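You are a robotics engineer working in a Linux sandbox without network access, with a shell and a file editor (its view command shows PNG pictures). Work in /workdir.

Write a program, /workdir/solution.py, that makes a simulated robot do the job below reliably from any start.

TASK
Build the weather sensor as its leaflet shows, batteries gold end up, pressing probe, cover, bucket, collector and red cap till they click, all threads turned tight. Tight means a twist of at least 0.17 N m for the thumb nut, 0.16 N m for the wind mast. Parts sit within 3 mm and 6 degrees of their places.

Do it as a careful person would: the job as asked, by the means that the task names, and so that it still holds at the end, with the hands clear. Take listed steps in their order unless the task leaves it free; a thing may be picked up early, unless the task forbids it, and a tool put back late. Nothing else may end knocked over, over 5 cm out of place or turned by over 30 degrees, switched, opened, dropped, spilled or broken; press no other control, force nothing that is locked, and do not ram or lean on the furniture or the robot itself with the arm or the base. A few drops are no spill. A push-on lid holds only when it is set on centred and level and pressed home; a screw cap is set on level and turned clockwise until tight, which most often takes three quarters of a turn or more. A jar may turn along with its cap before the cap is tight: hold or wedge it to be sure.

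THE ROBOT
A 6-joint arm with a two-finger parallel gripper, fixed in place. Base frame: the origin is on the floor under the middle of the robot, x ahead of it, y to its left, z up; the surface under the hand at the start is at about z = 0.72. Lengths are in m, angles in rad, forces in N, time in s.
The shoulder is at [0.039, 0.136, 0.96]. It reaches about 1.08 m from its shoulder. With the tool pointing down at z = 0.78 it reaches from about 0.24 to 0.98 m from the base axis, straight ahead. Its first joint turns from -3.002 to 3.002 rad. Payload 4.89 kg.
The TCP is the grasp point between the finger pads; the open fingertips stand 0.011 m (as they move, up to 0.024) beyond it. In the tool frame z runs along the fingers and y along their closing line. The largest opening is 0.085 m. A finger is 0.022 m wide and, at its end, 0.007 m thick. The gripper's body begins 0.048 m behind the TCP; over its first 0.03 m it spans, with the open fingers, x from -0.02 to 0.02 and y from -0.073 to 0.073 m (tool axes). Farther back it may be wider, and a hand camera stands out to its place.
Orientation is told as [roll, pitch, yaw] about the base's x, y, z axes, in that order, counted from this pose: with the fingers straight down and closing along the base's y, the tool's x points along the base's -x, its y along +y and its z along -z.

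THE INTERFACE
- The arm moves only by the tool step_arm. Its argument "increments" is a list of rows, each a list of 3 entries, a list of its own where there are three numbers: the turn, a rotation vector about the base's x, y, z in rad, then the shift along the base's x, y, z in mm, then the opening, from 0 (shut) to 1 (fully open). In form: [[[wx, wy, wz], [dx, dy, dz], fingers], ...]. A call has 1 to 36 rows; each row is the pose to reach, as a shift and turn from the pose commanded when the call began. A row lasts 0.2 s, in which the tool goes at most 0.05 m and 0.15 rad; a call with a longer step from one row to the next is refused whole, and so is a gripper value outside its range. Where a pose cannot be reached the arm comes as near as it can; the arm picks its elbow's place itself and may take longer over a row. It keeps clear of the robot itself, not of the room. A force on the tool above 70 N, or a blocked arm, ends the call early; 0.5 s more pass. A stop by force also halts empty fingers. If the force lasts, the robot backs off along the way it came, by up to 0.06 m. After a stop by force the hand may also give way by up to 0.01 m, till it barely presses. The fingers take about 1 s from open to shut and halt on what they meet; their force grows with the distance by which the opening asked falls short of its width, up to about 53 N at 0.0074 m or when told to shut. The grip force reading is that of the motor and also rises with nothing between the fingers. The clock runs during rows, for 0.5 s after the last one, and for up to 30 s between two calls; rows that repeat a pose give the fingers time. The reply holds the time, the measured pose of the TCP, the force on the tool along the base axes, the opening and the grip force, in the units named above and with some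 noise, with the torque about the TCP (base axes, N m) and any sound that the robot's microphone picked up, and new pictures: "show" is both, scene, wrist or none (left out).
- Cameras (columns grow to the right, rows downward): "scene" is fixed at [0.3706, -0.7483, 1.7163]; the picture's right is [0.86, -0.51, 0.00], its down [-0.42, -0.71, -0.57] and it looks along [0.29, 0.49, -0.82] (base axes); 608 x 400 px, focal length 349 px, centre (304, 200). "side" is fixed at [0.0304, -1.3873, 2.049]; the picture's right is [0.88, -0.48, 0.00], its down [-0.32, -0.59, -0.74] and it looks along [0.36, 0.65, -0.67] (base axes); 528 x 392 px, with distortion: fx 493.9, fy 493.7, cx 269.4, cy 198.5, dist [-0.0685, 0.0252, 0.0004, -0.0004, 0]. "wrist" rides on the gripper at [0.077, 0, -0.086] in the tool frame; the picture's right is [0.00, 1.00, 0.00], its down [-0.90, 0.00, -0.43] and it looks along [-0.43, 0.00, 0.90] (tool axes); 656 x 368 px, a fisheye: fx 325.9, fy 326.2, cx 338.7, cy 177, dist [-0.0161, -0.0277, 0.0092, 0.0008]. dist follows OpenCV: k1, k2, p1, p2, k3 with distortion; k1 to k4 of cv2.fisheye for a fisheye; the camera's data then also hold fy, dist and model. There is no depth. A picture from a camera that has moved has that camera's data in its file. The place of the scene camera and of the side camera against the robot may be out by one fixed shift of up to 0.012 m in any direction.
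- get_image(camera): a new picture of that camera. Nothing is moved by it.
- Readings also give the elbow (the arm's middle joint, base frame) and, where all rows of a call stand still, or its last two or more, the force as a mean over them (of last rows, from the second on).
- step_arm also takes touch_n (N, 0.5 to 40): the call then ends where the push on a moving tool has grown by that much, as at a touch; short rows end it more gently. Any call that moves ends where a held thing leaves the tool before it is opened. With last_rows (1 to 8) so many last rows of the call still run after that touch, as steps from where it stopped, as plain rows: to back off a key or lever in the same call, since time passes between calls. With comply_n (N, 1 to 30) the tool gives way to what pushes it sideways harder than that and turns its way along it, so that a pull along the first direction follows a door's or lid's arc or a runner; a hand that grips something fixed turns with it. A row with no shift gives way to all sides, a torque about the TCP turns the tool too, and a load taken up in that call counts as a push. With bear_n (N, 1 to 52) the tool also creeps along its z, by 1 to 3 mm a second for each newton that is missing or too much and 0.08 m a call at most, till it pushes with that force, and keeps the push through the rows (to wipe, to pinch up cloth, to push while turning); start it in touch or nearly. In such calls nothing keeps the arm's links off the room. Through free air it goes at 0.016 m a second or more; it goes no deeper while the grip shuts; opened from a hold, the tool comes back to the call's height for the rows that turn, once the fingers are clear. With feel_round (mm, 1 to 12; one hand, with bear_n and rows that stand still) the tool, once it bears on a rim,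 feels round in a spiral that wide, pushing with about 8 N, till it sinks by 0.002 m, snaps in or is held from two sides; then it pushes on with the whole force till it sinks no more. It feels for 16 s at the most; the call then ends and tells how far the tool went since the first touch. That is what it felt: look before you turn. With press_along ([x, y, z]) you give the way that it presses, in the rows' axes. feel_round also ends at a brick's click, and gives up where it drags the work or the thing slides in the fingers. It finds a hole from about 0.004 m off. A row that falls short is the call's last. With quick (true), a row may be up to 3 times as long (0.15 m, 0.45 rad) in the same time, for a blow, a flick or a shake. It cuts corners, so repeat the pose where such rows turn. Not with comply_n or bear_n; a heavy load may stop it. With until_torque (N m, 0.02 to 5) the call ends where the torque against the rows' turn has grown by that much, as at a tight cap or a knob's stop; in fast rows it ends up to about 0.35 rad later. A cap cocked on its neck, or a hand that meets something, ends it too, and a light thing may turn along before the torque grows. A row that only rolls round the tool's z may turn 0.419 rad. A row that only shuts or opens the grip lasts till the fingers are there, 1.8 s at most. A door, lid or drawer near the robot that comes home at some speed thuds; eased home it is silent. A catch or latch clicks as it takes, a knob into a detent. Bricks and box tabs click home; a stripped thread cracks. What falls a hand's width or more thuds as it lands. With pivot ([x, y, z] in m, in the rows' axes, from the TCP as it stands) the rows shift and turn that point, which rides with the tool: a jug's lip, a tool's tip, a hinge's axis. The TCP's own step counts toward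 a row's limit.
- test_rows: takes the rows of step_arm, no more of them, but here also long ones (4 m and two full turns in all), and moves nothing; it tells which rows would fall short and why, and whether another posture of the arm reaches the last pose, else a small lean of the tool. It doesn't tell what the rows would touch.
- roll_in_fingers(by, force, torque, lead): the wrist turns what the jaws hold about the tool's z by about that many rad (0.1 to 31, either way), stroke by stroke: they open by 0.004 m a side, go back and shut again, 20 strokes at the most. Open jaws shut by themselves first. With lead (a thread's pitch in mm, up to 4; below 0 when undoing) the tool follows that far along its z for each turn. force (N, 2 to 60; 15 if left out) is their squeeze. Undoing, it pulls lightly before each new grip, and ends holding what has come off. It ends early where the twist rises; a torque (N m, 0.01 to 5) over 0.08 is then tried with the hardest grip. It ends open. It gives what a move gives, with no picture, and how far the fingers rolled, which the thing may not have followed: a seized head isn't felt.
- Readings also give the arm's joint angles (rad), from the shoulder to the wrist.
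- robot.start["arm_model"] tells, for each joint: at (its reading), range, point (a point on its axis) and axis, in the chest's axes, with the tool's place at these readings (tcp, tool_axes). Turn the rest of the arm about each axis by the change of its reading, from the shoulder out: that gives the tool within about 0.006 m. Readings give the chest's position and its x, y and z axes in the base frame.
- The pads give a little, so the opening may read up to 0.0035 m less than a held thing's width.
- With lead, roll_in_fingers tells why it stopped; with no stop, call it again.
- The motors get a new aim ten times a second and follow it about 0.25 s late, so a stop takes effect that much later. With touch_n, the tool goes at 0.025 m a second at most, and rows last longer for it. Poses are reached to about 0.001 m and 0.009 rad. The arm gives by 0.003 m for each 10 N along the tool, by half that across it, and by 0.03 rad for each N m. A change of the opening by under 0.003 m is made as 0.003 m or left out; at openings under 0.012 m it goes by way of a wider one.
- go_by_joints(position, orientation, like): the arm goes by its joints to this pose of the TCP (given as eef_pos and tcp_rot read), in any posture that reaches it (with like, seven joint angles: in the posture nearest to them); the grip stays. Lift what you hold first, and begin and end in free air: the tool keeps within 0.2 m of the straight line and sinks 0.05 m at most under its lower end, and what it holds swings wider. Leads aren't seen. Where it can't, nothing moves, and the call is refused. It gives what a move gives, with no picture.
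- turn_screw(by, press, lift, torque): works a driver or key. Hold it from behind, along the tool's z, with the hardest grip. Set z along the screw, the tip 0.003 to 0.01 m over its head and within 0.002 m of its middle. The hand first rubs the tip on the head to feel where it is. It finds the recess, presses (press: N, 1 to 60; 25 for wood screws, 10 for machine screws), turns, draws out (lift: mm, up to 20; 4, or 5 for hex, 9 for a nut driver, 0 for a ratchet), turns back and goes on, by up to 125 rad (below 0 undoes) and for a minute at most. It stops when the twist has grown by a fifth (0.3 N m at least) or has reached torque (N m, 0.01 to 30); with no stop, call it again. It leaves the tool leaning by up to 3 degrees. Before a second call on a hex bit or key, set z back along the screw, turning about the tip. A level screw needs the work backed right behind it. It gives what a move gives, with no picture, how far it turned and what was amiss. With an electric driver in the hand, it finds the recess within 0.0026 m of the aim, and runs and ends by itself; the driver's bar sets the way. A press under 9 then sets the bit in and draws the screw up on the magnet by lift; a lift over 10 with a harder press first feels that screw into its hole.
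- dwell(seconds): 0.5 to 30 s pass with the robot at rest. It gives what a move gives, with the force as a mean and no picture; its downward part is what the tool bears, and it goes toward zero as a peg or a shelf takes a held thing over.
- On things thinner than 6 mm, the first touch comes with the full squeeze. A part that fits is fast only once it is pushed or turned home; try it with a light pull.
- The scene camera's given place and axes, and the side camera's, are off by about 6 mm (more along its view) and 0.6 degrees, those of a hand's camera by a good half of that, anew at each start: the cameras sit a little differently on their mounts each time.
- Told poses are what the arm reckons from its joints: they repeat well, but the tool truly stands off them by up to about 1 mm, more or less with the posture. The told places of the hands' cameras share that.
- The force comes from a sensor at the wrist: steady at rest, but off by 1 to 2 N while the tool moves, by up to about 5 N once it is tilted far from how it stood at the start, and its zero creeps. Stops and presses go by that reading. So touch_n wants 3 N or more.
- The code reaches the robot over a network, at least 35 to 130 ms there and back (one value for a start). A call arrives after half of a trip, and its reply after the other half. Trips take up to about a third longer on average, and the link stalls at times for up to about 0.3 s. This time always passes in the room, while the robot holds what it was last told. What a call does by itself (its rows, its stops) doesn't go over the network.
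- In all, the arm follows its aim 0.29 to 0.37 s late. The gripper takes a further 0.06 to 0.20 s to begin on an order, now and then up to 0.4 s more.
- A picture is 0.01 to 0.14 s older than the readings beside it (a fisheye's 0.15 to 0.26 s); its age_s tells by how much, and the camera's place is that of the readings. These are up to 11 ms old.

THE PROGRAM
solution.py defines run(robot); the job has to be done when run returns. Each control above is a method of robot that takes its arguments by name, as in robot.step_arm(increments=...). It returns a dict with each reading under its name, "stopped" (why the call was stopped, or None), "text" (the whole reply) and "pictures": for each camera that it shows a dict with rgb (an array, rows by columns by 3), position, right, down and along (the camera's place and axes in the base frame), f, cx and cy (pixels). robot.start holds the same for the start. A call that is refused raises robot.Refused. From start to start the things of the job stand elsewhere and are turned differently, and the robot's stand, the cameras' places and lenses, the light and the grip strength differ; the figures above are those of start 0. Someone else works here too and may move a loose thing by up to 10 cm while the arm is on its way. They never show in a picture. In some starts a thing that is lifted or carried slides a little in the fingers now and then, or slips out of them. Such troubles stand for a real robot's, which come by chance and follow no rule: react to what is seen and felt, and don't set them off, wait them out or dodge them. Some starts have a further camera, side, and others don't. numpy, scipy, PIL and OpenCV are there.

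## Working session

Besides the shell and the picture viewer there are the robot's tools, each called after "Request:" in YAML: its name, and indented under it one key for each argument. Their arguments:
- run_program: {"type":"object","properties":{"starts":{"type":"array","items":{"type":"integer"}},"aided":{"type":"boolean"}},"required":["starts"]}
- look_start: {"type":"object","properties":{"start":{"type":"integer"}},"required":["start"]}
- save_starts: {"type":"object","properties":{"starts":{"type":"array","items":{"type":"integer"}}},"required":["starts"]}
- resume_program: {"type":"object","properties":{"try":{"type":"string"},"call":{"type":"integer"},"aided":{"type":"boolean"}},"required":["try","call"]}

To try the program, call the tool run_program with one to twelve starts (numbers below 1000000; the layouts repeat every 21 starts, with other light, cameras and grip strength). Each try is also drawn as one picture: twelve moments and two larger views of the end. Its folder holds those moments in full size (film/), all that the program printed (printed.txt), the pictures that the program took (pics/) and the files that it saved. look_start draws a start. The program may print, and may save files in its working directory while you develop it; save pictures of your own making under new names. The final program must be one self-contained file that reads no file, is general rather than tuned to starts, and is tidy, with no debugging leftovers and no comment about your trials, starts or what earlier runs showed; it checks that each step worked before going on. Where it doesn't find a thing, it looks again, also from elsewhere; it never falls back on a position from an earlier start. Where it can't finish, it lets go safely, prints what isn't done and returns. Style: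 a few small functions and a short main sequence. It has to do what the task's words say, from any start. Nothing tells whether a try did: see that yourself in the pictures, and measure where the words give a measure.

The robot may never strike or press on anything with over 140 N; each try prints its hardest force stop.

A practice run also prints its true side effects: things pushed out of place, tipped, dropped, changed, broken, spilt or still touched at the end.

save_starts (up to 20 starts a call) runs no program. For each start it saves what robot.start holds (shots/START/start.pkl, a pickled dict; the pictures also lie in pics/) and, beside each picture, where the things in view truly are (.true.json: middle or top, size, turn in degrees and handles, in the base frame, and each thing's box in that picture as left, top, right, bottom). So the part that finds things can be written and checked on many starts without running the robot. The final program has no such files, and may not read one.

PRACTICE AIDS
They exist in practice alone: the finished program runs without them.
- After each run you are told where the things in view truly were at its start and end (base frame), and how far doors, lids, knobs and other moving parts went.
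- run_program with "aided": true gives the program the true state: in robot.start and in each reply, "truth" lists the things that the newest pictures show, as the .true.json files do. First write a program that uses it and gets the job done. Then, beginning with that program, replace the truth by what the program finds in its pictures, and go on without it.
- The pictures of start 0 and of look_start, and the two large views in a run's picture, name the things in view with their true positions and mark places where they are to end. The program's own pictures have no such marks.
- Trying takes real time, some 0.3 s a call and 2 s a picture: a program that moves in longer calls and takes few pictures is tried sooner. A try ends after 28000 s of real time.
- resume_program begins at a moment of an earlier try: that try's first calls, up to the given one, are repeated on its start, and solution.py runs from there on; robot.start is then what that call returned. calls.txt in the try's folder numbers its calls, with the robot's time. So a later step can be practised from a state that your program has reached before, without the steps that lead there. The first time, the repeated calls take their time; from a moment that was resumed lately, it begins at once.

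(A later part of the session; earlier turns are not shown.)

View /workdir/v/a.png

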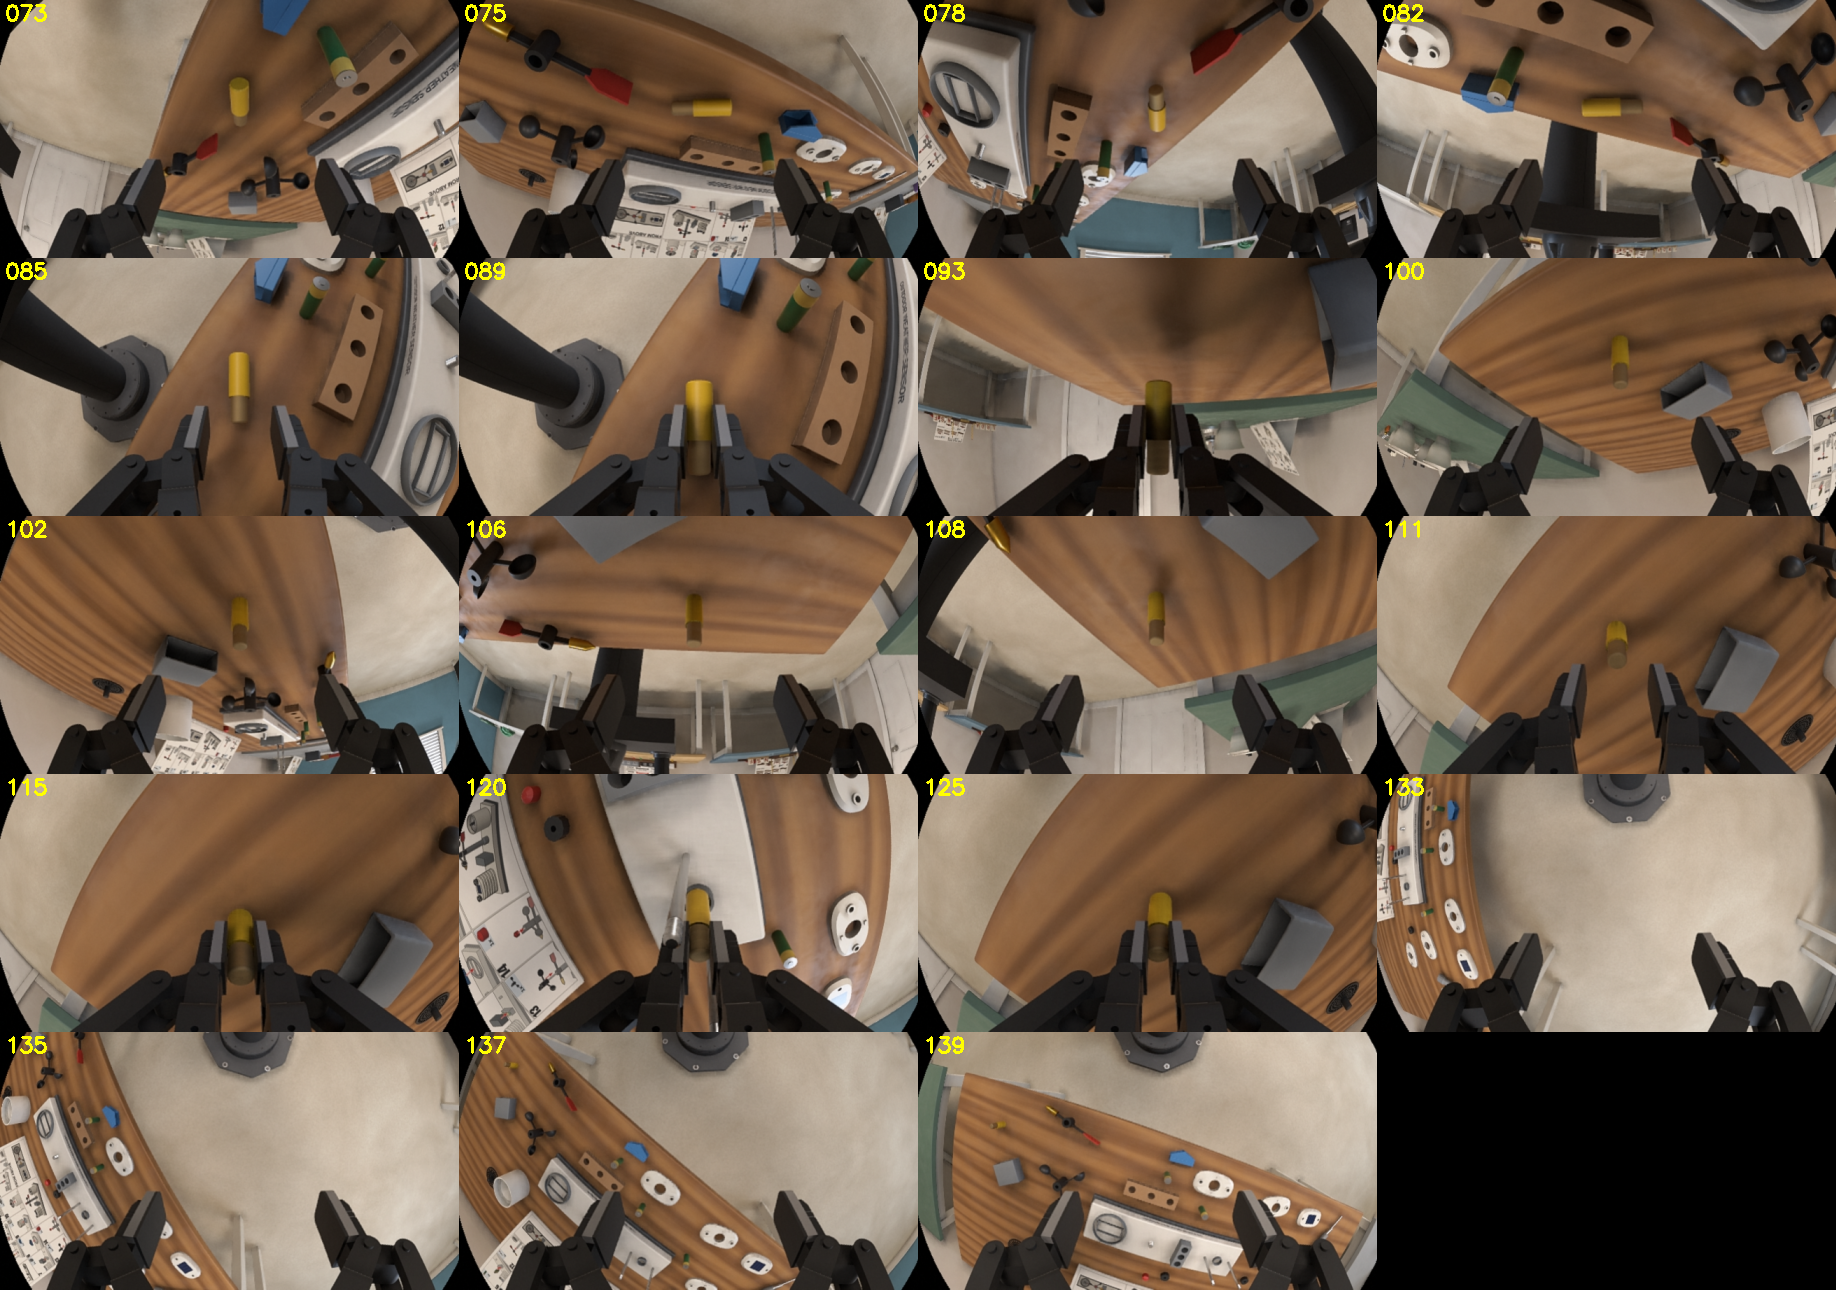

